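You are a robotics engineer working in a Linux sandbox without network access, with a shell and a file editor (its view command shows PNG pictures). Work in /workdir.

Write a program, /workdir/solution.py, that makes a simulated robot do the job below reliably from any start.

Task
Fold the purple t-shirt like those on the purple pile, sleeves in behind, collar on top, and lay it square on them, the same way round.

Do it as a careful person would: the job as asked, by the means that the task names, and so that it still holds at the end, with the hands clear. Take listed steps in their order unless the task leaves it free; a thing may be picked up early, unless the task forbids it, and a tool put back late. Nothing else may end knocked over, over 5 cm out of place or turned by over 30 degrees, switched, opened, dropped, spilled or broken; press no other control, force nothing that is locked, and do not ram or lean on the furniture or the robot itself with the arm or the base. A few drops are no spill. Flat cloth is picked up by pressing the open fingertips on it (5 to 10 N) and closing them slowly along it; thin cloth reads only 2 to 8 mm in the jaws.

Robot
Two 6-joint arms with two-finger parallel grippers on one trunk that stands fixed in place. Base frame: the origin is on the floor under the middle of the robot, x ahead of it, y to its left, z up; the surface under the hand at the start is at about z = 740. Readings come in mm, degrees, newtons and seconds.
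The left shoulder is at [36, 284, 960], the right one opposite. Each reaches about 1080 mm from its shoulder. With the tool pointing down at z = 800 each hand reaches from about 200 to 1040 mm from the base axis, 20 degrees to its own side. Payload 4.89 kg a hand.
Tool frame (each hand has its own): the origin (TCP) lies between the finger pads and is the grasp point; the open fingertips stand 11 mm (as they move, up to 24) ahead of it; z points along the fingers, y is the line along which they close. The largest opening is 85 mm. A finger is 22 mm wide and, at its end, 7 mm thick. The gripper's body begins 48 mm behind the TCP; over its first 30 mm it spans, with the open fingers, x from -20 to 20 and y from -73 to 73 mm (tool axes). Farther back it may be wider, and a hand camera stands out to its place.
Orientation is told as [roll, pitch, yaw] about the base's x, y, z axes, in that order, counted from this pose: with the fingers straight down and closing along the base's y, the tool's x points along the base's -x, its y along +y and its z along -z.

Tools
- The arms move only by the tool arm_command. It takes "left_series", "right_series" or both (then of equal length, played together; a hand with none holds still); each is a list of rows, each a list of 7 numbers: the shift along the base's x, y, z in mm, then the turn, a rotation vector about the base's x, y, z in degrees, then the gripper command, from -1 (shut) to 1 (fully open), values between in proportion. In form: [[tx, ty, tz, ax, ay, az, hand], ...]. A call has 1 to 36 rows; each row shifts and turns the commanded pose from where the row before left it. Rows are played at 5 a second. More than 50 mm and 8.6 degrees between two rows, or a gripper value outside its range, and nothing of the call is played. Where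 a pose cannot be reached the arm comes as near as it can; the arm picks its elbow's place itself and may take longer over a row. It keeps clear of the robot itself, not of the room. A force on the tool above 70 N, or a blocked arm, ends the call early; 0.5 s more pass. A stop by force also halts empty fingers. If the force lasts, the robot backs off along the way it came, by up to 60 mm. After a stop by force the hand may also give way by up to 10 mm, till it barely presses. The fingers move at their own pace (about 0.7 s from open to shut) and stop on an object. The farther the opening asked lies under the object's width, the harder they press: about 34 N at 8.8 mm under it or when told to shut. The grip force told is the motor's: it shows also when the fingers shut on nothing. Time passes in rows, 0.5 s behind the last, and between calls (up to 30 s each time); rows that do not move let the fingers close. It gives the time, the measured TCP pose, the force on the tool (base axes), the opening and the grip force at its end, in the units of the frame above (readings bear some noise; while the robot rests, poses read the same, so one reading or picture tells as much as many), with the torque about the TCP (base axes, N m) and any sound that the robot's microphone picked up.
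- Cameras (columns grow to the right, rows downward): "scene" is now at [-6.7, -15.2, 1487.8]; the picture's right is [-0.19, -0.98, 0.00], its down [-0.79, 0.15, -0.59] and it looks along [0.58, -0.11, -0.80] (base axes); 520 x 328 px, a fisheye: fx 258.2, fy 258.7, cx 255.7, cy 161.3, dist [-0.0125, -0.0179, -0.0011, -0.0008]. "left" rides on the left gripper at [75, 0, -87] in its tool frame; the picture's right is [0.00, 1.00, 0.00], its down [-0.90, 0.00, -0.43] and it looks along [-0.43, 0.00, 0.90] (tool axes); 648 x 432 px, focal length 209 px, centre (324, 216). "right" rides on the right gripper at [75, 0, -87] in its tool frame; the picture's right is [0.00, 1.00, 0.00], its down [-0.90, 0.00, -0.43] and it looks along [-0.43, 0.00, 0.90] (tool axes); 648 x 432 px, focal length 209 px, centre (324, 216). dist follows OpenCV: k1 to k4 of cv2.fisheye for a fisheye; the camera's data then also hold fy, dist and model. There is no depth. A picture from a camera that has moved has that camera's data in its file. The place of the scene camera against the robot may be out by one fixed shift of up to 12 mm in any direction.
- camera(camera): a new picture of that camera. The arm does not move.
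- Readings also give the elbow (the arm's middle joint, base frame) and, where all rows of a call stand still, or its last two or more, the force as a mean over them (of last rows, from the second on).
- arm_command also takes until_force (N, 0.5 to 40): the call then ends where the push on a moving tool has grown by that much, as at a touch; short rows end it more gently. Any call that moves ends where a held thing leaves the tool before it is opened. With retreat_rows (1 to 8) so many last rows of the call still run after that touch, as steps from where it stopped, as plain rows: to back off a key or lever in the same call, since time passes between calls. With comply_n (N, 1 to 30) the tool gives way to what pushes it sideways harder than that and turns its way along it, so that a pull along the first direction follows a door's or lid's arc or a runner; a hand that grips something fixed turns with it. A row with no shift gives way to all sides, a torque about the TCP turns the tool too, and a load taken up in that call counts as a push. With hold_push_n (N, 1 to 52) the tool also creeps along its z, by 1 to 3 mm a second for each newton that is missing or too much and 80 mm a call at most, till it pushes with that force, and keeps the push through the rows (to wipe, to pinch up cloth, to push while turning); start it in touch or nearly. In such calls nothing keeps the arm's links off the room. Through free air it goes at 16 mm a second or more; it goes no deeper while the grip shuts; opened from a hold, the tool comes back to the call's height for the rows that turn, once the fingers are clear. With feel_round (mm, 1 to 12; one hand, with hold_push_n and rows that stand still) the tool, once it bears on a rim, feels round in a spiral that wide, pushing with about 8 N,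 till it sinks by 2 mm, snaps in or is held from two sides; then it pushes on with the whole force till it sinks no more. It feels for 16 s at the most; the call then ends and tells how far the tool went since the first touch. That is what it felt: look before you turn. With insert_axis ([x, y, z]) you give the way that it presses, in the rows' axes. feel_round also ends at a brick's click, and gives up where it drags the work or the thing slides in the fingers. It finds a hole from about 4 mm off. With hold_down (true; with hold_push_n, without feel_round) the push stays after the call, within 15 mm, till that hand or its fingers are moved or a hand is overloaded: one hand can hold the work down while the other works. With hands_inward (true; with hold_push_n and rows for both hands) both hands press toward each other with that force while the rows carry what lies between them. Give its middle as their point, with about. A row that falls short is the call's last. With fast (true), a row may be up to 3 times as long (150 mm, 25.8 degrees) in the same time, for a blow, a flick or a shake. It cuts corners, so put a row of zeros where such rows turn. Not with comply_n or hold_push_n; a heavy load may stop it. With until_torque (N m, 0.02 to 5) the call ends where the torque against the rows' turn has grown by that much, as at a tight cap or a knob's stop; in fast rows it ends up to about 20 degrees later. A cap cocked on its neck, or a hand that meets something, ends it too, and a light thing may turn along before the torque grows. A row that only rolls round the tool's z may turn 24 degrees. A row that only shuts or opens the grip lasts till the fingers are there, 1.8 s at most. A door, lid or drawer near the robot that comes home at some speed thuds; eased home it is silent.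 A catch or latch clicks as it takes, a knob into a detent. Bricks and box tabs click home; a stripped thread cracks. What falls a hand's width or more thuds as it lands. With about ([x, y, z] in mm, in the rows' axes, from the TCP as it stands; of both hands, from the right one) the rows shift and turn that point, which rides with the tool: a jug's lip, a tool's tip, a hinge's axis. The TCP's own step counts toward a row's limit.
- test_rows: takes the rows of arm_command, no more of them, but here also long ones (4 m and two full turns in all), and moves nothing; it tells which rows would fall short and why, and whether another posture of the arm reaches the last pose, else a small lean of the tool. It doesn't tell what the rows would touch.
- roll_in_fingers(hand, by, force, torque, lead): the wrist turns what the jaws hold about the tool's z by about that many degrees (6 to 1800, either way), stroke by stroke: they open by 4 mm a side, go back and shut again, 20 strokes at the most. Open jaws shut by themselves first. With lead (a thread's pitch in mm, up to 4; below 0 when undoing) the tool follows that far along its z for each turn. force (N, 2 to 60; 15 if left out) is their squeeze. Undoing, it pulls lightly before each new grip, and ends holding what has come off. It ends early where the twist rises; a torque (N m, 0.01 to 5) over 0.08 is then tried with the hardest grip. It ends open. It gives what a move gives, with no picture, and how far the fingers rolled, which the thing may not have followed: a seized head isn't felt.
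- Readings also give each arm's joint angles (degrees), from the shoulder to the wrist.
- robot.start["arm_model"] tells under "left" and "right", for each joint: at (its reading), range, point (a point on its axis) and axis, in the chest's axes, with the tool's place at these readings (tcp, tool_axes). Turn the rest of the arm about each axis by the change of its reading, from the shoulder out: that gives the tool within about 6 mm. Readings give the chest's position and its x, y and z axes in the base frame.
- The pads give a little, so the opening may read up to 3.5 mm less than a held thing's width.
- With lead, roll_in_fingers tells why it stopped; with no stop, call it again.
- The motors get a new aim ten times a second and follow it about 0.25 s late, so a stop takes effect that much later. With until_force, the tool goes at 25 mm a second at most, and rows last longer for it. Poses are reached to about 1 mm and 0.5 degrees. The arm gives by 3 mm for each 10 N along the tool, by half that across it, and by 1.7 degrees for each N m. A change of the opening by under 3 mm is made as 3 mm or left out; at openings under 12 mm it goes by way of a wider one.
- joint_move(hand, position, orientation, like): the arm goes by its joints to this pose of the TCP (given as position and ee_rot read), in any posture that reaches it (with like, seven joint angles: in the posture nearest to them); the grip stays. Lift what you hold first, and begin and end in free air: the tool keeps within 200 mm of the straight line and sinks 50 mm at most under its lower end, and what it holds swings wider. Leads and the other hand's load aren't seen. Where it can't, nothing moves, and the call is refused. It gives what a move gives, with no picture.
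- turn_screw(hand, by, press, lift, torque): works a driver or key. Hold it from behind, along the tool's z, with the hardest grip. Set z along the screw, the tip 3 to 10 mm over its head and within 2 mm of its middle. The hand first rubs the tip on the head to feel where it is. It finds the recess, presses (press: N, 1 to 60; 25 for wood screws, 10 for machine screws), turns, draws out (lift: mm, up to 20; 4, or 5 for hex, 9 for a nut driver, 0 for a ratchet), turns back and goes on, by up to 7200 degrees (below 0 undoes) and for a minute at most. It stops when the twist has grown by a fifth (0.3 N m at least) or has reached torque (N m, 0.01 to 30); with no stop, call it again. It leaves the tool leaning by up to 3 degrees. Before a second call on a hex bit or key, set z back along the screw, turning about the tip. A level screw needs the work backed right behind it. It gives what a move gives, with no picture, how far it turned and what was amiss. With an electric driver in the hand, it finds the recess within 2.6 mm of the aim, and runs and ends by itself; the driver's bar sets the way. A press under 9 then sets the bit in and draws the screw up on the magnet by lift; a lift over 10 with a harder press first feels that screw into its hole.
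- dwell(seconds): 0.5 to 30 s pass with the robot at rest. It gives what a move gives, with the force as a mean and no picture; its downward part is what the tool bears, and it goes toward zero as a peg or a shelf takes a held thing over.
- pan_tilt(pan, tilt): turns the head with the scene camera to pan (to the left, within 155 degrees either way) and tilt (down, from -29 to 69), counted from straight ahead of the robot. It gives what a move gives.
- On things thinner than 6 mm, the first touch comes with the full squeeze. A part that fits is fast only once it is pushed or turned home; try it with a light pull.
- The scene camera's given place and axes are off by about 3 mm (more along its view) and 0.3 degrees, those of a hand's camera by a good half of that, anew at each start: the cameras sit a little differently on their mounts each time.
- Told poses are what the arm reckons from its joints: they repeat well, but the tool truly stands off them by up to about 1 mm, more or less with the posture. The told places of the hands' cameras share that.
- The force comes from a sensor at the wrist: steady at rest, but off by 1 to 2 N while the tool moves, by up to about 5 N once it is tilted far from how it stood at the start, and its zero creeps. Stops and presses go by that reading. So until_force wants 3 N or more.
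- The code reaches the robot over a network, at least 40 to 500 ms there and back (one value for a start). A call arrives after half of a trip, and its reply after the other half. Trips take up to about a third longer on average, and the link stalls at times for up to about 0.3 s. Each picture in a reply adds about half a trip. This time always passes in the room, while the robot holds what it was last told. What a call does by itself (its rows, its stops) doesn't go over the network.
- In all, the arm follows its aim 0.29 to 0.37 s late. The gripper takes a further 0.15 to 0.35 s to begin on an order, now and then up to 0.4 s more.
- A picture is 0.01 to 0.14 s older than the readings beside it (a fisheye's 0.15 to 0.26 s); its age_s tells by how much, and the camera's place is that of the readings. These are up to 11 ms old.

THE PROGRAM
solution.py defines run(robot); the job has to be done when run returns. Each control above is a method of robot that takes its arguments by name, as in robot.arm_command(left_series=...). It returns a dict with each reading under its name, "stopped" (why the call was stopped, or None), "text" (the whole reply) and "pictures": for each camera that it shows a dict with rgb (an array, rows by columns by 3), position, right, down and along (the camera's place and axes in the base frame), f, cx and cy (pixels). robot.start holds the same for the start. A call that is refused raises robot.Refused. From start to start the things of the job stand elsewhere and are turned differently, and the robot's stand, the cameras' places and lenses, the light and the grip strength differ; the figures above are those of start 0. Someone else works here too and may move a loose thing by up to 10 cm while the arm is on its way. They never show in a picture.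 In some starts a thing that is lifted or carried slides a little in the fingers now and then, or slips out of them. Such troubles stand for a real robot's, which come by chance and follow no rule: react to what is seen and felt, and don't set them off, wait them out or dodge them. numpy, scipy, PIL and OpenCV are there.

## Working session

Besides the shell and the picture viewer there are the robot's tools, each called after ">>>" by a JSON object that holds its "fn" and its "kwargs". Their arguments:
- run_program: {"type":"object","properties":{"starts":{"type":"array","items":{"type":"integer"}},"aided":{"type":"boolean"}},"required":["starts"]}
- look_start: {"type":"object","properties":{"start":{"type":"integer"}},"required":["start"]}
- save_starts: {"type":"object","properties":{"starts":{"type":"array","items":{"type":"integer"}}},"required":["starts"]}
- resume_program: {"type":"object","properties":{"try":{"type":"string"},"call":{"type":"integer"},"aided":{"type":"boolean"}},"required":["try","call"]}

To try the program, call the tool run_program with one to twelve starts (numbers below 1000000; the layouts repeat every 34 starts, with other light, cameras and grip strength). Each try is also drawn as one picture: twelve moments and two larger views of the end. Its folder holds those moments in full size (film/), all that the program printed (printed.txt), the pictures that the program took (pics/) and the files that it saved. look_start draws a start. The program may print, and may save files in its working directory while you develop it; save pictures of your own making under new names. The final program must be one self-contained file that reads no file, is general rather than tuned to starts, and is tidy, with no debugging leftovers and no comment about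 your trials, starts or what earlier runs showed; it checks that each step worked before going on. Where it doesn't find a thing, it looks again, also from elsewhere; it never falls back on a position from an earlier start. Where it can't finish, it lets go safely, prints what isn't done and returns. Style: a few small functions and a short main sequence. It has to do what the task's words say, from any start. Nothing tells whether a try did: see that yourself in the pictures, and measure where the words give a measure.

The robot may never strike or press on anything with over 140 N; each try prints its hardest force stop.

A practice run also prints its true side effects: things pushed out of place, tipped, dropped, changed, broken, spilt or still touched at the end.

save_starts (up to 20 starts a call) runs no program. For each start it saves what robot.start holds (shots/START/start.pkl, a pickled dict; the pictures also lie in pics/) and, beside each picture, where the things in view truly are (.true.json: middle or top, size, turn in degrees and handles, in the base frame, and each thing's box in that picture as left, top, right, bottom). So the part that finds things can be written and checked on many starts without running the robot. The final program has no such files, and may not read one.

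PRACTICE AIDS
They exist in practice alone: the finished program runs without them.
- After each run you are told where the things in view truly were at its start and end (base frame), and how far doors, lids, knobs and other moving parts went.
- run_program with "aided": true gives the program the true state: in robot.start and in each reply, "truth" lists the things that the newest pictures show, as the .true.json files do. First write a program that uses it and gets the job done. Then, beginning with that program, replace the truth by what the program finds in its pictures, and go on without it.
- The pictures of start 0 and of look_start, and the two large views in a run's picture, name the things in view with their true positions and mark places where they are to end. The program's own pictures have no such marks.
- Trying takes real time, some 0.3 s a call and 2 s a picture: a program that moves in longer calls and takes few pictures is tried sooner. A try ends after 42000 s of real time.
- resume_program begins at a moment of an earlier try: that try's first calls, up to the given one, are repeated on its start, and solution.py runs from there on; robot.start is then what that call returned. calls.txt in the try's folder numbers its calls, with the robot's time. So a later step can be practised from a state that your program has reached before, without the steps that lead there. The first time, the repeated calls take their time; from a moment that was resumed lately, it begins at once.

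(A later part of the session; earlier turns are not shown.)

```bash
cd /workdir; ls; wc -l src/*
```

```text
dev
keep
mock
pics
runs
shots
solution.py
src
src_024
start0
  100 src/a_head.py
  148 src/b_see.py
  171 src/c_shirt.py
  186 src/d_arms.py
  191 src/e_plan.py
  168 src/f_steps.py
  134 src/g_spread.py
  174 src/h_fold.py
  141 src/i_pile.py
   85 src/j_main.py
 1498 total
```

```bash
cd /workdir; cat src/a_head.py src/b_see.py src/c_shirt.py
```

```text
"""Spreads out the crumpled t-shirt, folds it like those on the pile and lays it square on them.

The shirt is hung up and laid out until it lies flat and face up. Then both sides are folded on to its back, it is
folded in half, and it is taken to the pile. Each result is looked at; after a bad one the shirt is spread out anew.
Lengths are in mm and angles in degrees, in the robot's base frame; a spot is a point of the table's plane.
"""
import itertools
from collections import namedtuple

import cv2
import numpy as np
from scipy import ndimage
from scipy.optimize import least_squares
from scipy.spatial import cKDTree
from scipy.spatial.transform import Rotation

HANDS = ("left", "right")
TABLE_Z = 740.0
PILE_HEIGHT = 41.0
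PILE_SIZE = (244.0, 215.0)      # length and width of the pile over all
FOLDED_SIZE = (215.0, 200.0)    # of its top shirt without the collar, as a camera sees it
FOLDED_PRINT = (-62.0, 20.0)    # where the print lies on that shirt
PACKET_SIZE = (230.0, 207.0)    # of the shirt when it has just been folded
PATIENCE = 1500.0               # seconds after which no new attempt is begun


class Trouble(Exception):
    """A step has failed; the shirt has to be put down and looked at again."""


class Missed(Trouble):
    """A pinch has caught nothing, and the shirt lies as it did."""


class GiveUp(Exception):
    """The job cannot be finished."""


# ---------------------------------------------------------------- plane geometry

def unit(v):
    return np.asarray(v, float) / (np.linalg.norm(v, axis=-1, keepdims=True) + 1e-9)


def distance(a, b):
    return np.linalg.norm(np.subtract(a, b), axis=-1)


def along(degrees):
    return np.array([np.cos(np.radians(degrees)), np.sin(np.radians(degrees))])


def bearing(v):
    return np.degrees(np.arctan2(v[1], v[0]))


def across(v):
    """The vector turned a quarter to the left."""
    return np.asarray(v)[..., ::-1] * (-1, 1)


def wrap(degrees, period=360.0):
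    return (degrees + period / 2) % period - period / 2


class Box(namedtuple("Box", "centre heading length width", defaults=(0, 0))):
    """A rectangle in the plane, or just a frame. Its own coordinates run along the heading and to the left of it."""

    def axes(self):
        return np.array([along(self.heading), along(self.heading + 90)])

    def place(self, own):
        return self.centre + np.asarray(own, float) @ self.axes()

    def own(self, points):
        return (np.asarray(points, float)[..., :2] - self.centre) @ self.axes().T

    def moved(self, own):
        return self._replace(centre=self.place(own))

    def outside(self, points):
        """Signed distance of points from the outline, negative within."""
        over = np.abs(self.own(points)) - (self.length / 2, self.width / 2)
        return np.linalg.norm(np.maximum(over, 0), axis=-1) + np.minimum(over.max(-1), 0)

    def corners(self):
        return self.place(np.array([[1, 1], [1, -1], [-1, -1], [-1, 1]]) * (self.length / 2, self.width / 2))


def box_round(points):
    """The smallest rectangle round the points, headed along its longer side."""
    centre, (a, b), angle = cv2.minAreaRect(np.asarray(points, np.float32))
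    return Box(np.array(centre), angle + (0 if a >= b else 90), max(a, b), min(a, b))


def snug(box, outline):
    """The rectangle near the box whose sides follow the outline best, whatever sticks out here and there."""
    numbers = least_squares(lambda p: Box(p[:2], *p[2:]).outside(outline), [*box.centre, *box[1:]],
                            loss="cauchy", f_scale=5).x
    return Box(numbers[:2], *numbers[2:])


# ---------------------------------------------------------------- pictures

def project(picture, points):
    """Pixels of base-frame points; those out of view land far outside the picture."""
    axes = np.array([picture["right"], picture["down"], picture["along"]], np.float32)
    x, y, z = np.moveaxis((points - np.asarray(picture["position"], np.float32)) @ axes.T, -1, 0)
    if picture.get("model") == "fisheye":
        radius = np.hypot(x, y) + 1e-6
        angle = np.arctan2(radius, z)
        scale = angle * np.polyval([*picture["dist"][::-1], 1.0], angle ** 2) / radius
        scale = np.where(angle < 1.0, scale, 1e4)
    else:
        scale = np.where(z > 1, 1 / np.maximum(z, 1), 1e4)
    u = picture["cx"] + picture["f"] * x * scale
    v = picture["cy"] + picture.get("fy", picture["f"]) * y * scale
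    return np.stack([u - 0.5, v - 0.5], -1).astype(np.float32)


def sample(picture, points):
    """The picture's colours at a sheet of base-frame points; what is out of view is black."""
    pixels = project(picture, points.astype(np.float32))
    return cv2.remap(np.ascontiguousarray(picture["rgb"]), pixels, None, cv2.INTER_LINEAR)


def colours(rgb):
    """Redness, yellowness and brightness as logarithms; the first two hardly change with the light."""
    red, green, blue = np.moveaxis(np.log(rgb.astype(np.float32) + 6), -1, 0)
    return red - green, green - blue, green


def is_purple(rgb):
    redness, yellowness, _ = colours(rgb)
    return (yellowness < -0.13) & (redness > 0.03) & (rgb[..., 2] > 22)


def is_pale(rgb, cloth, most_yellow=0.2):
    """Where the picture is nearly white, judged against the cloth in the same light."""
    redness, yellowness, brightness = colours(rgb)
    usual = np.median(brightness[cloth])
    return ((redness < np.median(redness[cloth]) - 0.15) & (yellowness < most_yellow)
            & (brightness > min(usual + 0.4, (usual + np.log(261)) / 2)))


def morph(mask, operation, radius):
    size = 2 * max(1, round(radius)) + 1
    disc = cv2.getStructuringElement(cv2.MORPH_ELLIPSE, (size, size))
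    return cv2.morphologyEx(mask.astype(np.uint8), operation, disc) > 0


def blobs(mask, least):
    """The connected parts of a mask that have at least so many pixels, the largest first."""
    count, labels, stats, _ = cv2.connectedComponentsWithStats(mask.astype(np.uint8))
    order = sorted(range(1, count), key=lambda i: -stats[i, cv2.CC_STAT_AREA])
    return [labels == i for i in order if stats[i, cv2.CC_STAT_AREA] >= least]


class Grid:
    """A level patch of the base frame as an image: columns run along x, rows along y."""

    def __init__(self, centre, half_size, step):
        self.step = step
        self.origin = np.asarray(centre, float) - half_size
        ticks = np.arange(0, 2 * half_size, step, dtype=np.float32)
        self.points = np.stack(np.meshgrid(ticks, ticks), -1) + self.origin.astype(np.float32)

    def level(self, z):
        return np.dstack([self.points, np.full(self.points.shape[:2], z, np.float32)])

    def view(self, picture, z):
        """The picture as it falls on the patch at that level."""
        return sample(picture, self.level(z))

    def outline(self, mask):
        contours, _ = cv2.findContours(mask.astype(np.uint8), cv2.RETR_EXTERNAL, cv2.CHAIN_APPROX_NONE)
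        return max(contours, key=len)[:, 0] * self.step + self.origin

    def area(self, mask):
        return mask.sum() * self.step ** 2


def cloth_masks(rgb, step):
    """All the purple cloth in a top view, and the pale print on it."""
    purple = morph(is_purple(rgb), cv2.MORPH_OPEN, 1)
    if not purple.any():
        return purple, purple
    pale = morph(is_pale(rgb, purple) & ~purple & morph(purple, cv2.MORPH_CLOSE, 36 / step), cv2.MORPH_OPEN, 1)
    return morph(purple | pale, cv2.MORPH_CLOSE, 1), pale


def crease_mask(rgb, plain):
    """Where the plain cloth in a top view is clearly lighter or darker than close by."""
    brightness = np.log(rgb.astype(np.float32).mean(-1) + 6)
    inner = morph(plain, cv2.MORPH_ERODE, 3).astype(np.float32)
    fine, coarse = (cv2.GaussianBlur(brightness * inner, (0, 0), blur) / (cv2.GaussianBlur(inner, (0, 0), blur) + 1e-6)
                    for blur in (1.2, 4))
    return (np.abs(fine - coarse) > 0.035) & (inner > 0)


def table_mask(grid, picture):
    """The shirts in a picture, and all that adjoins them and has the colour of the wood beside them."""
    rgb = cv2.GaussianBlur(grid.view(picture, TABLE_Z), (0, 0), 0.8)
    cloth = morph(is_purple(rgb), cv2.MORPH_OPEN, 3) & (distance(grid.points, 0) < 1200)
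    beside = morph(cloth, cv2.MORPH_DILATE, 12) & ~morph(cloth, cv2.MORPH_DILATE, 4) & (rgb[..., 0] > 30)
    if beside.sum() < 200:
        return np.zeros_like(cloth)
    redness, yellowness, _ = colours(rgb)
    red, yellow = np.median(redness[beside]), np.median(yellowness[beside])
    wood = morph((np.abs(redness - red) < 0.09) & (np.abs(yellowness - yellow) < 0.3 * yellow), cv2.MORPH_OPEN, 4)
    return sum((part for part in blobs(wood, 300) if (part & beside).any()), cloth)


def find_table(pictures):
    """The rectangle of the table's top, or None."""
    grid = Grid((900, 100), 1300, 6.0)
    parts = blobs(morph(np.any([table_mask(grid, picture) for picture in pictures], 0), cv2.MORPH_CLOSE, 4), 3000)
    if not parts:
        return None
    rough = box_round(grid.outline(morph(parts[0], cv2.MORPH_OPEN, 8)))
    ends = []
    for own in rough.own(grid.points[parts[0]]).T:
        counts, edges = np.histogram(own, np.arange(own.min(), own.max() + 12, 12))
        full = np.flatnonzero(counts > 0.45 * np.percentile(counts, 70))
        ends.append((edges[full[0]], edges[full[-1] + 1]))
    return Box(rough.place(np.mean(ends, 1)), rough.heading, *np.ptp(ends, axis=1))


def find_pile(picture, near, radius):
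    """The top shirt of the pile, headed towards its collar: a purple rectangle with the print at one end; or None."""
    grid = Grid(near, radius + 200, 3.0 if radius < 300 else 5.0)
    cloth, pale = cloth_masks(grid.view(picture, TABLE_Z + PILE_HEIGHT), grid.step)
    found = []
    for mark in blobs(morph(pale, cv2.MORPH_CLOSE, 20 / grid.step), 2500 / grid.step ** 2):
        middle = grid.points[mark & pale].mean(0)
        close = distance(grid.points, middle) < 260
        for heading in range(-180, 180, 5):
            box = Box(middle, heading, *FOLDED_SIZE).moved(np.negative(FOLDED_PRINT))
            gaps = box.outside(grid.points[close])
            score = cloth[close][gaps < 0].mean() - cloth[close][(gaps > 10) & (gaps < 40)].mean()
            if score > 0.6 and distance(box.centre, near) < radius:
                found.append((score, box, mark))
    if not found:
        return None
    _, box, mark = max(found, key=lambda entry: entry[0])
    outline = grid.outline(max(blobs(cloth, 1), key=lambda part: (part & mark).sum()))
    box = snug(box, outline[np.abs(box.outside(outline)) < 45])
    return box if np.abs(np.subtract(box[2:], FOLDED_SIZE)).max() < 50 else None


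# ---------------------------------------------------------------- the shirt's shape

# The flat shirt, from the middle of its hem: along towards the collar, and to the side.
HEM_CORNER, ARMPIT, CUFF, SLEEVE_TIP, SLEEVE_TOP = (0, 166), (272, 167), (263, 208), (356, 260), (403, 197)
SHOULDER, NECK_SIDE, COLLAR_TIP, NAPE = (439, 135), (463, 72), (474, 54), (460, 0)
HALF_PATTERN = np.array([(0, 0), HEM_CORNER, ARMPIT, CUFF, SLEEVE_TIP, SLEEVE_TOP, SHOULDER, NECK_SIDE, COLLAR_TIP,
                         NAPE], float)
# The print is a crescent: a disc less a cut-out, each given by its middle and its radius.
MOON, MOON_RADIUS, CUT, CUT_RADIUS = np.array([300.0, 0.0]), 56.0, np.array([300.0, -26.0]), 45.0
SPACING = 6.0

# A pinch: where, along which line, how far open, and by how many degrees the outer finger is held lower.
Grip = namedtuple("Grip", "spot inward opening dip", defaults=(40.0, 0.0))


def scoop(point, inward, opening, dip=0.0):
    """A pinch with one finger just off the edge, which takes all the layers there."""
    return Grip(point + (opening / 2 - 4) * inward, inward, opening, dip)


def bite(opening):
    """How far from the edge the jaws hold the cloth after such a pinch."""
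    return 0.75 * opening - 9


def resample(polygon):
    """Evenly spaced points round a polygon, anticlockwise, and the outward normals there."""
    if cv2.contourArea(np.float32(polygon), True) < 0:
        polygon = polygon[::-1]
    closed = np.vstack([polygon, polygon[:1]])
    walked = np.append(0, np.cumsum(distance(closed[1:], closed[:-1])))
    points = np.stack([np.interp(np.arange(0, walked[-1], SPACING), walked, c) for c in closed.T], -1)
    return points, across(unit(np.roll(points, 2, 0) - np.roll(points, -2, 0)))


PATTERN, PATTERN_NORMALS = resample(np.vstack([HALF_PATTERN, HALF_PATTERN[-2:0:-1] * (1, -1)]))


def stretch(start, end, side=1):
    """The part of the pattern's edge within a rectangle of its own coordinates."""
    corners = np.multiply([start, end], (1, side))
    return ((PATTERN >= corners.min(0)) & (PATTERN <= corners.max(0))).all(1)


WHOLE, NECK = stretch((-5, -300), (500, 300)), stretch((430, -130), (500, 130))


def chest_frame(grid, pale):
    """Where the flat shirt would lie, judged by its print alone; None if too little of that shows."""
    parts = blobs(pale, 2000 / grid.step ** 2)
    if not parts:
        return None
    edge = resample(grid.outline(parts[0]))[0]

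    def frame_at(x, y, heading):
        return Box(np.array([x, y]), heading).moved(-MOON)

    def errors(numbers):
        own = frame_at(*numbers).own(edge)
        return np.maximum(distance(own, MOON) - MOON_RADIUS, CUT_RADIUS - distance(own, CUT)) + 1

    guesses = ([*(edge.mean(0) - 20 * along(heading + 90)), heading] for heading in range(0, 360, 45))
    best = min((least_squares(errors, guess, loss="cauchy", f_scale=3, max_nfev=25) for guess in guesses),
               key=lambda result: result.cost)
    return frame_at(*best.x) if SPACING * np.sum(np.abs(best.fun) < 4) > 200 else None


class Sight:
    """The shirt as seen from above."""

    def __init__(self, grid, mask, pale, creased):
        self.points, self.creased = grid.points[mask], creased[mask]
        self.area, self.centre = grid.area(mask), self.points.mean(0)
        self.chest = chest_frame(grid, pale & mask)
        self.outline, self.normals = resample(ndimage.gaussian_filter1d(grid.outline(mask), 1.5, axis=0, mode="wrap"))
        self.tree = cKDTree(np.hstack([self.outline, 18 * self.normals]))

    def matches(self, frame):
        """For each point of the pattern laid at the frame: how well the outline follows it, and which point does."""
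        gap, nearest = self.tree.query(np.hstack([frame.place(PATTERN), 18 * PATTERN_NORMALS @ frame.axes()]))
        return np.exp(-(gap / 11) ** 2), nearest

    def settle(self, frame, part=WHOLE, stiffness=0.5):
        """Nudges that part of the pattern on to the outline that it nearly follows; stiffness holds back its turn."""
        pivot = PATTERN[part].mean(0)
        for softness in (0.12, 0.12, 0.25, 0.25, 0.5, 0.5, 1, 1):
            quality, nearest = self.matches(frame)
            placed, normals = frame.place(PATTERN), self.normals[nearest]
            levers = np.column_stack([normals, (across(placed - frame.place(pivot)) * normals).sum(1) / 300])
            weighted = levers.T * part * quality ** softness
            errors = ((self.outline[nearest] - placed) * normals).sum(1)
            change = np.linalg.solve(weighted @ levers + np.diag([0.5, 0.5, stiffness]), weighted @ errors)
            frame = Box(frame.place(pivot) + change[:2], frame.heading + np.degrees(change[2] / 300)).moved(-pivot)
        return frame

    def support(self, frame):
        """The length of outline that the pattern explains, less a share for the cloth that lies outside it."""
        quality, _ = self.matches(frame)
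        polygon, probes = np.float32(PATTERN[::2]), frame.own(self.points[::97]).tolist()
        stray = np.mean([cv2.pointPolygonTest(polygon, probe, True) < -12 for probe in probes])
        return SPACING * quality.sum() - stray * self.area / 50

    def vote(self, heading):
        """How many points of the outline agree on one frame of that heading for the pattern, and that frame."""
        axes = Box(0, heading).axes()
        seen, known = np.nonzero(self.normals @ (PATTERN_NORMALS @ axes).T > 0.96)
        offsets = self.outline[seen] - PATTERN[known] @ axes - self.centre
        votes, *edges = np.histogram2d(*offsets.T, bins=100, range=[(-600, 600)] * 2)
        votes = cv2.GaussianBlur(votes, (0, 0), 0.7)
        row, column = np.unravel_index(votes.argmax(), votes.shape)
        return votes.max(), Box(self.centre + (edges[0][row] + 6, edges[1][column] + 6), heading)

    def fit(self):
        """Where the flat pattern lies, judged by the print and by as much of the outline as shows."""
        if self.chest:
            guesses = [Box(self.chest.place(MOON), self.chest.heading + turn).moved(-MOON) for turn in (0, -7, 7)]
        else:
            guesses = [frame for _, frame in sorted(map(self.vote, range(0, 360, 5)), key=lambda vote: -vote[0])[:24]]
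        return max(map(self.settle, guesses), key=self.support)

    def follows(self, frame, part):
        """The share of that part of the pattern's edge that shows in the outline."""
        return np.mean(self.matches(frame)[0][part] > 0.25)

    def creases(self, box):
        """The share of the cloth within the box that shows creases or edges."""
        return np.append(self.creased[box.outside(self.points) < 0], True).mean()

    def nearest(self, point):
        return self.outline[distance(self.outline, point).argmin()]

    def grip(self, point, opening=40.0):
        """The pinch across the edge at a point of the outline."""
        return scoop(point, unit(self.points[distance(self.points, point) < 45].mean(0) - point), opening)

    def edge(self, frame, direction, offset):
        """How far the cloth reaches from the frame's origin in one of its directions, that far to the left of it."""
        own = Box(frame.centre, frame.heading + direction).own(self.points)
        return own[np.abs(own[:, 1] - offset) < 6, 0].max(initial=-1000)

    def box(self, heading, length, width):
        """The rectangle of a folded shirt that should have about this heading and size."""
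        return snug(Box(self.centre, heading, length, width), self.outline)


def from_pile(pile, height, picture, spots):
    """How far the spots are from a pile of that height, or from the ground that it hides in the picture."""
    eye = np.asarray(picture["position"])
    over = eye[:2] + (spots - eye[:2]) * (1 - height / (eye[2] - TABLE_Z))
    return np.minimum(pile.outside(over), pile.outside(spots))


def sight_of(pictures, bench, centre, height, on_pile=False, below_middle=22):
    """Joins hand-camera pictures, down to so many rows below their middle, into one view of the shirt, or None."""
    grid = Grid(centre, 560, 2.5)
    nearest = np.full(grid.points.shape[:2], np.inf)
    cloth, pale, creased = np.zeros((3,) + nearest.shape, bool)
    for picture in pictures:
        column, row = np.moveaxis(project(picture, grid.level(TABLE_Z + height)), -1, 0)
        clear = (np.abs(column - picture["cx"]) < picture["cx"] - 2) & (row > 1) & (row < picture["cy"] + below_middle)
        clear &= on_pile | (from_pile(bench.pile, PILE_HEIGHT, picture, grid.points) > 28)
        from_eye = np.where(clear, distance(grid.points, picture["position"][:2]), np.inf)
        better, nearest = from_eye < nearest, np.minimum(nearest, from_eye)
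        rgb = grid.view(picture, TABLE_Z + height)
        its_cloth, its_print = cloth_masks(rgb, grid.step)
        its_creases = crease_mask(rgb, is_purple(rgb) & its_cloth & ~its_print)
        cloth[better], pale[better], creased[better] = its_cloth[better], its_print[better], its_creases[better]
    parts = blobs(cloth & (bench.table.outside(grid.points) < 25), 8000 / grid.step ** 2)
    return Sight(grid, ndimage.binary_fill_holes(parts[0]), pale, creased) if parts else None
```

```bash
cd /workdir; cat src/d_arms.py src/e_plan.py
```

```text
# ---------------------------------------------------------------- the arms

SIDE = {"left": 1, "right": -1}
BASE = {hand: np.array([60.0, 420.0 * side]) for hand, side in SIDE.items()}
SHOULDER_Z, UPPER_ARM, FOREARM, WRIST_OFFSET, WRIST_LINK = 960.0, 425.0, 392.0, 134.0, 100.0
HAND_LENGTH, FINGERTIP, WIDE_OPEN = 264.0, 22.0, 85.0
ARM_SPAN = (170.0, 803.0)                   # from the shoulder to the forearm's end
UPRIGHT_REACH, FULL_REACH = 895.0, 1035.0   # along the table, with the hand upright and leaning outward


class Pose(namedtuple("Pose", "point yaw lean opening")):
    """Where the fingertips are, the hand's turn, the way it leans (degrees along x and y), the jaws' opening."""

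    def rotation(self):
        return (Rotation.from_rotvec([self.lean[1], -self.lean[0], 0], degrees=True)
                * Rotation.from_euler("z", self.yaw, degrees=True))

    def pointing(self):
        angle = np.radians(np.linalg.norm(self.lean))
        return np.append(unit(self.lean) * np.sin(angle), -np.cos(angle))

    def tcp(self):
        return self.point - FINGERTIP * self.pointing()

    def blend(self, other, part):
        return Pose(*(a + (b - a) * part for a, b in zip(self[:3], other[:3])), other.opening)

    def shifted(self, x=0.0, y=0.0, z=0.0):
        return self._replace(point=self.point + (x, y, z))


def arm_heading(hand, point):
    """The direction of the upright plane in which the arm lies when its wrist is over the point."""
    offset = point[:2] - BASE[hand]
    return bearing(offset) + SIDE[hand] * np.degrees(np.arcsin(WRIST_OFFSET / max(np.linalg.norm(offset), 140)))


def arm_span(hand, pose):
    """How far the forearm's end has to be from the shoulder for this pose."""
    pointing = pose.pointing()
    wrist = pose.point - HAND_LENGTH * pointing
    outward = along(arm_heading(hand, wrist))
    wrist = wrist - WRIST_LINK * unit(np.cross(pointing, np.append(across(outward), 0)))
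    return np.hypot(max((wrist[:2] - BASE[hand]) @ outward, 0), wrist[2] - SHOULDER_Z)


def reaching(hand, spot, height, yaw, opening=0.0, lean=(0, 0), outward=None):
    """The pose at that height over the table, leaning otherwise than asked only where the arm's length needs it."""
    point = np.append(spot, TABLE_Z + height)
    heading = arm_heading(hand, point)
    asked = Pose(point, heading + np.clip(yaw - heading, -160, 160), np.asarray(lean, float), opening)
    most = np.interp(height, [0, 150], [40, 70]) * np.sign(arm_span(hand, asked) - ARM_SPAN[0])
    utmost = asked._replace(lean=most * along(heading if outward is None else outward))
    poses = (asked.blend(utmost, part) for part in np.linspace(0, 1, 36))
    return next((pose for pose in poses if ARM_SPAN[0] <= arm_span(hand, pose) <= ARM_SPAN[1]), utmost)


def pinching(hand, grip, others, turn):
    """Both fingertips on the table, the camera away from the other hand, the wrist free for the turn to come."""
    heading, reach = arm_heading(hand, grip.spot), distance(grip.spot, BASE[hand])
    liked, freedom = heading, np.interp(reach, [UPRIGHT_REACH, FULL_REACH], [60, 10])
    if reach < UPRIGHT_REACH:
        crowd = sum(400 * unit(other - grip.spot) / distance(other, grip.spot) for other in others)
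        away = np.clip(wrap(bearing(along(heading) + crowd) - heading), -60, 60)
        liked, freedom = heading + (away if abs(turn) < 30 else np.clip(-turn / 2, -70, 70)), 90
    yaw = liked + np.clip(wrap(bearing(grip.inward) + 90 - liked, 180), -freedom, freedom)
    outward = yaw if abs(yaw - heading) < 61 else heading
    pose = reaching(hand, grip.spot, 0, yaw, grip.opening, grip.dip * grip.inward, outward)
    return pose.shifted(z=11 * np.sin(np.radians(np.linalg.norm(pose.lean))))


def swing(spots):
    """How far the line through both hands' spots is turned from lying square in front of the robot."""
    return wrap(bearing(spots["left"] - spots["right"]) - 90)


def between(start, end, part):
    """The hands' poses part of the way along; two hands swing round each other instead of cutting the corner."""
    poses = {hand: start[hand].blend(end[hand], part) for hand in start}
    if len(poses) < 2:
        return poses
    first, now, last = ({hand: stop[hand].point[:2] for hand in HANDS} for stop in (start, poses, end))
    angle = np.interp(part, [0, 1], [swing(first), swing(last)])
    width = np.interp(part, [0, 1], [distance(*first.values()), distance(*last.values())])
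    missing = width * along(angle + 90) - (now["left"] - now["right"])
    return {hand: pose.shifted(*SIDE[hand] * missing / 2) for hand, pose in poses.items()}


def row_to(start, end):
    """The row of arm_command that takes a hand from one pose to another."""
    turn = (end.rotation() * start.rotation().inv()).as_rotvec(degrees=True)
    return [*(end.tcp() - start.tcp()), *turn, 2 * end.opening / WIDE_OPEN - 1]


def rows_between(start, end, step):
    """The fewest rows that take the hands from start to end by at most step mm and 8 degrees a row."""
    for count in itertools.count(1):
        path = [between(start, end, i / count) for i in range(count + 1)]
        rows = {hand: np.array([row_to(a[hand], b[hand]) for a, b in itertools.pairwise(path)]) for hand in start}
        every = np.vstack(list(rows.values()))
        yaw = max(abs(end[hand].yaw - start[hand].yaw) for hand in start) / count
        if distance(every[:, :3], 0).max() <= step and max(yaw, *distance(every[:, 3:6], 0)) <= 8:
            return rows


class Arms:
    """Moves the two hands and the head, and keeps track of where they are."""

    def __init__(self, robot):
        self.robot, self.pan, self.let_go_at = robot, 0.0, []
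        self.pose = {hand: Pose(None, 0.0, None, WIDE_OPEN) for hand in HANDS}
        self.read(robot.start)

    def read(self, reply):
        """Takes the hands' poses from a reply; the openings stay those that were asked for."""
        self.reply = reply
        for hand, last in self.pose.items():
            rotation = Rotation.from_euler("xyz", reply[hand + "_ee_rot"], degrees=True)
            pointing = rotation.apply([0, 0, -1])
            lean = unit(pointing[:2]) * np.degrees(np.arccos(min(1.0, -pointing[2])))
            upright = Rotation.from_rotvec([lean[1], -lean[0], 0], degrees=True).inv() * rotation
            point = reply[hand + "_position"] + FINGERTIP * pointing
            heading = arm_heading(hand, point)
            yaw = heading + wrap(upright.as_rotvec(degrees=True)[2] - heading)
            self.pose[hand] = Pose(point, yaw, lean, last.opening)

    def play(self, series, **options):
        """Sends rows for the hands named; tells whether all of them were played."""
        for first in range(0, max(map(len, series.values())), 36):
            part = {hand: np.array(rows[first:first + 36], float).tolist() for hand, rows in series.items()}
            try:
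                self.read(self.robot.arm_command(**{hand + "_series": rows for hand, rows in part.items()}, **options))
            except self.robot.Refused:
                return False
            for hand, rows in part.items():
                self.pose[hand] = self.pose[hand]._replace(opening=(rows[-1][6] + 1) * WIDE_OPEN / 2)
            if self.reply["stopped"]:
                return False
        return True

    def move(self, *stops, step=48.0, **options):
        """Takes the hands through the stops, each a pose for one or both of them; tells whether they got there."""
        at = {hand: self.pose[hand] for hand in HANDS if any(hand in stop for stop in stops)}
        legs = []
        for stop in stops:
            legs.append(rows_between(at, {**at, **stop}, step))
            at.update(stop)
        played = self.play({hand: np.vstack([leg[hand] for leg in legs]) for hand in at}, **options)
        return played and all(distance(self.pose[hand].point, pose.point) < 25 for hand, pose in at.items())

    def jaws(self, openings, **options):
        """Rows that stand still, one for each of a hand's openings."""
        rows = {hand: [[0] * 6 + [2 * mm / WIDE_OPEN - 1] for mm in series] for hand, series in openings.items()}
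        return self.play(rows, **options)

    def to(self, spots, height, turn=0.0, lean=(0, 0)):
        """A stop with the hands over these spots at one height or one each, their jaws as they are."""
        return {hand: reaching(hand, spot, level, self.pose[hand].yaw + turn, self.pose[hand].opening, lean)
                for (hand, spot), level in zip(spots.items(), np.broadcast_to(height, len(spots)))}

    def spots(self, hands=HANDS):
        return {hand: self.pose[hand].point[:2] for hand in hands}

    def height(self, hand):
        return self.pose[hand].point[2] - TABLE_Z

    def holding(self, least=0.6):
        """The hands that are shut on at least so much."""
        return [hand for hand in HANDS if self.pose[hand].opening == 0 and self.reply[hand + "_opening"] > least]

    def held_near(self, point):
        """Whether a hand last let go of the cloth about here."""
        return any(distance(point, spot) < 60 for spot in self.let_go_at)

    def leeway(self):
        """By how much the checks are eased, as the time for the job runs out."""
        return np.interp(self.reply["clock"], [0.75 * PATIENCE, PATIENCE], [1, 1.6])

    def turn_head(self, pan):
        self.pan = float(pan)
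        self.robot.pan_tilt(pan=self.pan, tilt=47)

    def picture(self, camera):
        return self.robot.camera(camera=camera)["pictures"][camera]


# ---------------------------------------------------------------- where to work

TOO_AWKWARD = 8.0                   # the cost beyond which a hold is not tried
FOLD_LINE = 102.0                   # from the shirt's middle to the creases along its sides
CORNER = 82.0                       # from its middle to where the hands hold it once the sides are in
SLIDES = (0, 75, 150, 225, 300)     # by how much the strip may be drawn along before it is halved
GIRTH = np.array([105, 105, 145, 100, 55, 55, 60, 60], np.float32)  # an arm's radius along its skeleton

# How the shirt hangs from two hands: about how far they are apart, its depth, and how far it stands out beside them.
Hang = namedtuple("Hang", "width depth margin")
BY_SHOULDERS, BY_SIDE, BY_HEM, BY_ANY = HANGS = (Hang(220, 455, 110), Hang(430, 400, 50), Hang(300, 490, 90),
                                                 Hang(300, 510, 40))


def strain(hand, spots, reach=FULL_REACH):
    """How awkward it is for the hand to reach the spots: nothing when near, a lot when it cannot."""
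    way = distance(spots, BASE[hand])
    too_far, too_near = np.maximum(way - reach, 0), np.maximum(330 - way, 0)
    return (np.maximum(way - reach + 160, 0) / 160) ** 2 + too_far / 2 + too_near / 20


def skeleton(hand, spots, height):
    """Points from the shoulder to the gripper with the hand over the spots: their spots (complex) and their heights."""
    offset = ((spots - BASE[hand]) @ (1, 1j)).astype(np.complex64)
    way = np.maximum(np.abs(offset), 250)
    outward = offset / way * np.exp(1j * SIDE[hand] * np.arcsin(WRIST_OFFSET / way))
    tip = np.sqrt(way ** 2 - WRIST_OFFSET ** 2) + 1j * np.float32(TABLE_Z + height - SHOULDER_Z)
    wrist = tip - WRIST_LINK + 1j * np.float32(HAND_LENGTH)
    span = np.minimum(np.abs(wrist), ARM_SPAN[1])
    wrist = wrist / np.abs(wrist) * span
    rise = np.arccos((UPPER_ARM ** 2 + span ** 2 - FOREARM ** 2) / (2 * UPPER_ARM * span))
    elbow, flange = UPPER_ARM * wrist / span * np.exp(1j * rise), wrist + WRIST_LINK
    forearm, gripper = (elbow + wrist) / 2, (flange + tip) / 2
    flat = np.stack([elbow / 3, elbow * 2 / 3, elbow, forearm, wrist, wrist, flange, gripper], -1)
    inward = np.float32([1, 1, 1, 0, 0, 1, 1, 1]) * WRIST_OFFSET * SIDE[hand]
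    return np.complex64(BASE[hand] @ (1, 1j)) + outward[..., None] * (flat.real - 1j * inward), flat.imag


def clearance(left, right, height=0):
    """The gap between the arms with their hands over these spots."""
    (a, a_up), (b, b_up) = skeleton("left", left, height), skeleton("right", right, height)
    gaps = np.hypot(np.abs(a[..., None] - b[..., None, :]), a_up[..., None] - b_up[..., None, :])
    return (gaps - GIRTH[:, None] - GIRTH).min((-1, -2))


def tightness(gap):
    return (np.maximum(25 - gap, 0) / 25) ** 2 + np.maximum(-gap, 0) / 2


def pair_strain(left, right, height=0, reach=FULL_REACH):
    """How awkward it is for both hands at once, which also have to keep clear of each other's arms."""
    gap = np.minimum(clearance(left, right, height), clearance(left, right, max(height, 180)) + 15)
    return strain("left", left, reach) + strain("right", right, reach) + tightness(gap)


def pile_strain(pile):
    """How awkward it is to take or lay a folded shirt there."""
    return pair_strain(*pile.place([(80, CORNER), (80, -CORNER)]), 60)


class Bench:
    """The table and the pile on it, and the best places there for each step.

    The pile has a home, where it has to end; a dock, the nearest place at which both hands reach it; and, where room
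    is short, a place to be parked at while the shirt is being folded. Costs are reckoned for all spots of the table at
    once, through a function "at" that places the shirt's own coordinates at each of them.
    """

    def __init__(self, table, pile):
        self.table, self.pile = table, pile
        self.laden = False              # whether the shirt has been laid on the pile
        self.loose = np.empty((0, 2))   # the outline of the shirt, if it lies on the table
        self.hangs = []                 # how it has been hung up since it was last folded
        away = np.sign(table.own(pile.centre)[0]), np.sign(table.own((0, 0))[1])
        self.room = Box(table.place(np.multiply(away, 1000)), table.heading, table.length + 2000, table.width + 2000)
        own = np.mgrid[-table.length / 2:table.length / 2:25, -table.width / 2:table.width / 2:25]
        spots = table.place(own.reshape(2, -1).T)
        self.spots = spots[np.minimum(strain("left", spots), strain("right", spots)) < 30]
        self.make_home(pile)

    def make_home(self, pile):
        """Chooses the dock and the parking place for a pile that has to end there."""
        shifted = (pile.moved((0, shift)) for shift in range(0, 500, 25))
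        self.home, self.dock = pile, next((box for box in shifted if pile_strain(box) < 4), pile)
        self.park, cramp = None, self.plan_round(pile)
        if cramp > 14:
            to_wall = along(pile.heading + wrap(self.table.heading + 90 - pile.heading, 180))
            behind = pile._replace(centre=pile.centre - (self.room.outside(pile.centre) + 300) * to_wall)
            self.park = behind if self.plan_round(behind) < cramp - 3 else None
            self.plan_round(pile)

    def plan_round(self, pile):
        """Plans the work with the pile standing there; gives how cramped it then is."""
        self.pile = pile
        self.plans = {(hand, side): self.plan_folds(hand, side) for hand in HANDS for side in (1, -1)}
        self.lays = {(hang, side): self.plan_lay(hang, hang.width, side)[0] for hang in HANGS for side in (1, -1)}
        return min(cost for cost, _ in self.plans.values()) + np.mean(list(self.lays.values()))

    def note_pile(self, pile):
        """Takes in where the pile was seen, if it was; where someone else has put it, that is its home."""
        if pile and distance(pile.centre, self.pile.centre) > 35:
            self.make_home(pile._replace(centre=self.home.centre + pile.centre - self.pile.centre))
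            self.plan_round(pile)
        self.pile = pile or self.pile

    def lane(self, goal):
        """The ground that the pile sweeps on its way to the goal."""
        size = np.abs(self.pile.own(goal.centre)) + FOLDED_SIZE
        return Box((self.pile.centre + goal.centre) / 2, self.pile.heading, *size)

    def near_wall(self, *spots):
        """The cost of hands over the spots, as walls may stand behind the table and at the end away from the pile."""
        return sum(np.maximum(self.room.outside(spot) + 135, 0) / 2 for spot in spots)

    def cover(self, at, lengthwise, crosswise, pile=None):
        """The cost of cloth covering a rectangle of own coordinates: nothing well on the table, clear of the pile."""
        ticks = (np.linspace(low, high, int(abs(high - low) / 70) + 2) for low, high in (lengthwise, crosswise))
        spots = np.array([at(a, b) for a, b in itertools.product(*ticks)])
        to_edge = np.minimum(-self.table.outside(spots), -self.room.outside(spots) - 70)
        to_pile = (pile or self.pile).outside(spots)
        return ((np.clip(70 - np.minimum(to_edge, to_pile - 25), 0, 70) / 40) ** 2
                + np.maximum(-to_edge, 0) / 6 + np.maximum(-to_edge - 60, 0) / 2
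                + np.maximum(25 - to_pile, 0) / 2 + np.maximum(-to_pile, 0)).max(0)

    def best(self, headings, cost):
        """The least of cost(heading, at) over the headings and the table's spots, and the frame that has it."""
        found = []
        for heading in headings:
            costs = cost(heading, lambda *own: Box(self.spots, heading).place(own))
            found.append((costs.min(), Box(self.spots[costs.argmin()], heading)))
        return min(found, key=lambda entry: entry[0])

    def halving(self, at, slide):
        """The cost of sliding a strip along itself, collar first, and folding it in half there."""
        def corners(lengthwise, height=0, reach=FULL_REACH):
            pair = at(lengthwise, -CORNER), at(lengthwise, CORNER)
            return pair_strain(*pair, height, reach) + self.near_wall(*pair)

        return (corners(440) + corners(425 + slide, 75) + 2 * corners(25 + slide, 0, 990) + slide / 200
                + self.cover(at, (slide, slide + 255), (-FOLD_LINE, FOLD_LINE), self.lane(self.dock)))

    def plan_folds(self, shoulder_hand, side):
        """Where to lay the shirt face down, that side still open, so that all further folds are within reach."""
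        def cost(heading, at):
            def pair(upper, lower):
                return (at(upper[0], upper[1] * side), at(lower[0], lower[1] * side))[::SIDE[shoulder_hand]]

            def ends(upper, lower, height=0):
                return pair_strain(*pair(upper, lower), height) + self.near_wall(*pair(upper, lower))

            first_side = (ends((435, 280), (16, 280), 380) + ends((435, -FOLD_LINE), (16, -FOLD_LINE))
                          + tightness(clearance(*pair((435, -FOLD_LINE - 115), (16, -FOLD_LINE - 115)), 30)))
            second_side = ends((345, 240), (22, 155)) + ends((350, -10), (22, 65))
            in_half = np.min([self.halving(at, slide) for slide in SLIDES[::2]], 0)
            room = (self.cover(at, (0, 465), (-FOLD_LINE * side, 169 * side))
                    + self.cover(at, (265, 360), (210 * side, 256 * side)))
            return first_side + second_side + in_half + room + (wrap(heading + 180 - self.pile.heading) / 120) ** 2

        return self.best(180 - SIDE[shoulder_hand] * np.arange(0, 81, 10), cost)

    def drawback(self, shoulder_hand, sides=(1, -1)):
        """How much worse than need be the folding goes with the shoulder in that hand."""
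        return min(self.plans[shoulder_hand, side][0] for side in sides) - min(cost for cost, _ in self.plans.values())

    def next_strain(self, hang, at, side):
        """How awkward the next hold is likely to be once the shirt is laid out."""
        if hang is BY_SIDE:
            return pair_strain(at(255, 210 * side), at(255, -210 * side))
        if hang is BY_ANY:
            return pair_strain(at(420, 150 * side), at(420, -150 * side))
        costs = []
        for line in (FOLD_LINE, -FOLD_LINE):
            shoulder, hem = (at(a, line) for a in ((0, 430) if hang is BY_SHOULDERS else (430, 0)))
            costs.append(np.minimum(pair_strain(shoulder, hem) + self.drawback("left"),
                                    pair_strain(hem, shoulder) + self.drawback("right")))
        return np.minimum(costs, 12).mean(0)

    def plan_lay(self, hang, width, side):
        """The cost of laying out the hanging shirt, and where; side 1 trails it away from the robot."""
        half, start = width / 2, hang.depth + 10

        def cost(_, at):
            first, middle, last = ((at(a, side * half), at(a, -side * half)) for a in (start, start / 2, 0))
            return (pair_strain(*first, start, 1000) + pair_strain(*last) + self.near_wall(*first, *last)
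                    + tightness(np.minimum(clearance(*middle, start / 2), clearance(*last, 130)) - 15)
                    + self.cover(at, (0, min(hang.depth, 460)), (-half - hang.margin, half + hang.margin))
                    + np.minimum(self.next_strain(hang, at, side), 12))

        return self.best(90 * (1 - side) + np.arange(-75, 76, 15), cost)
```

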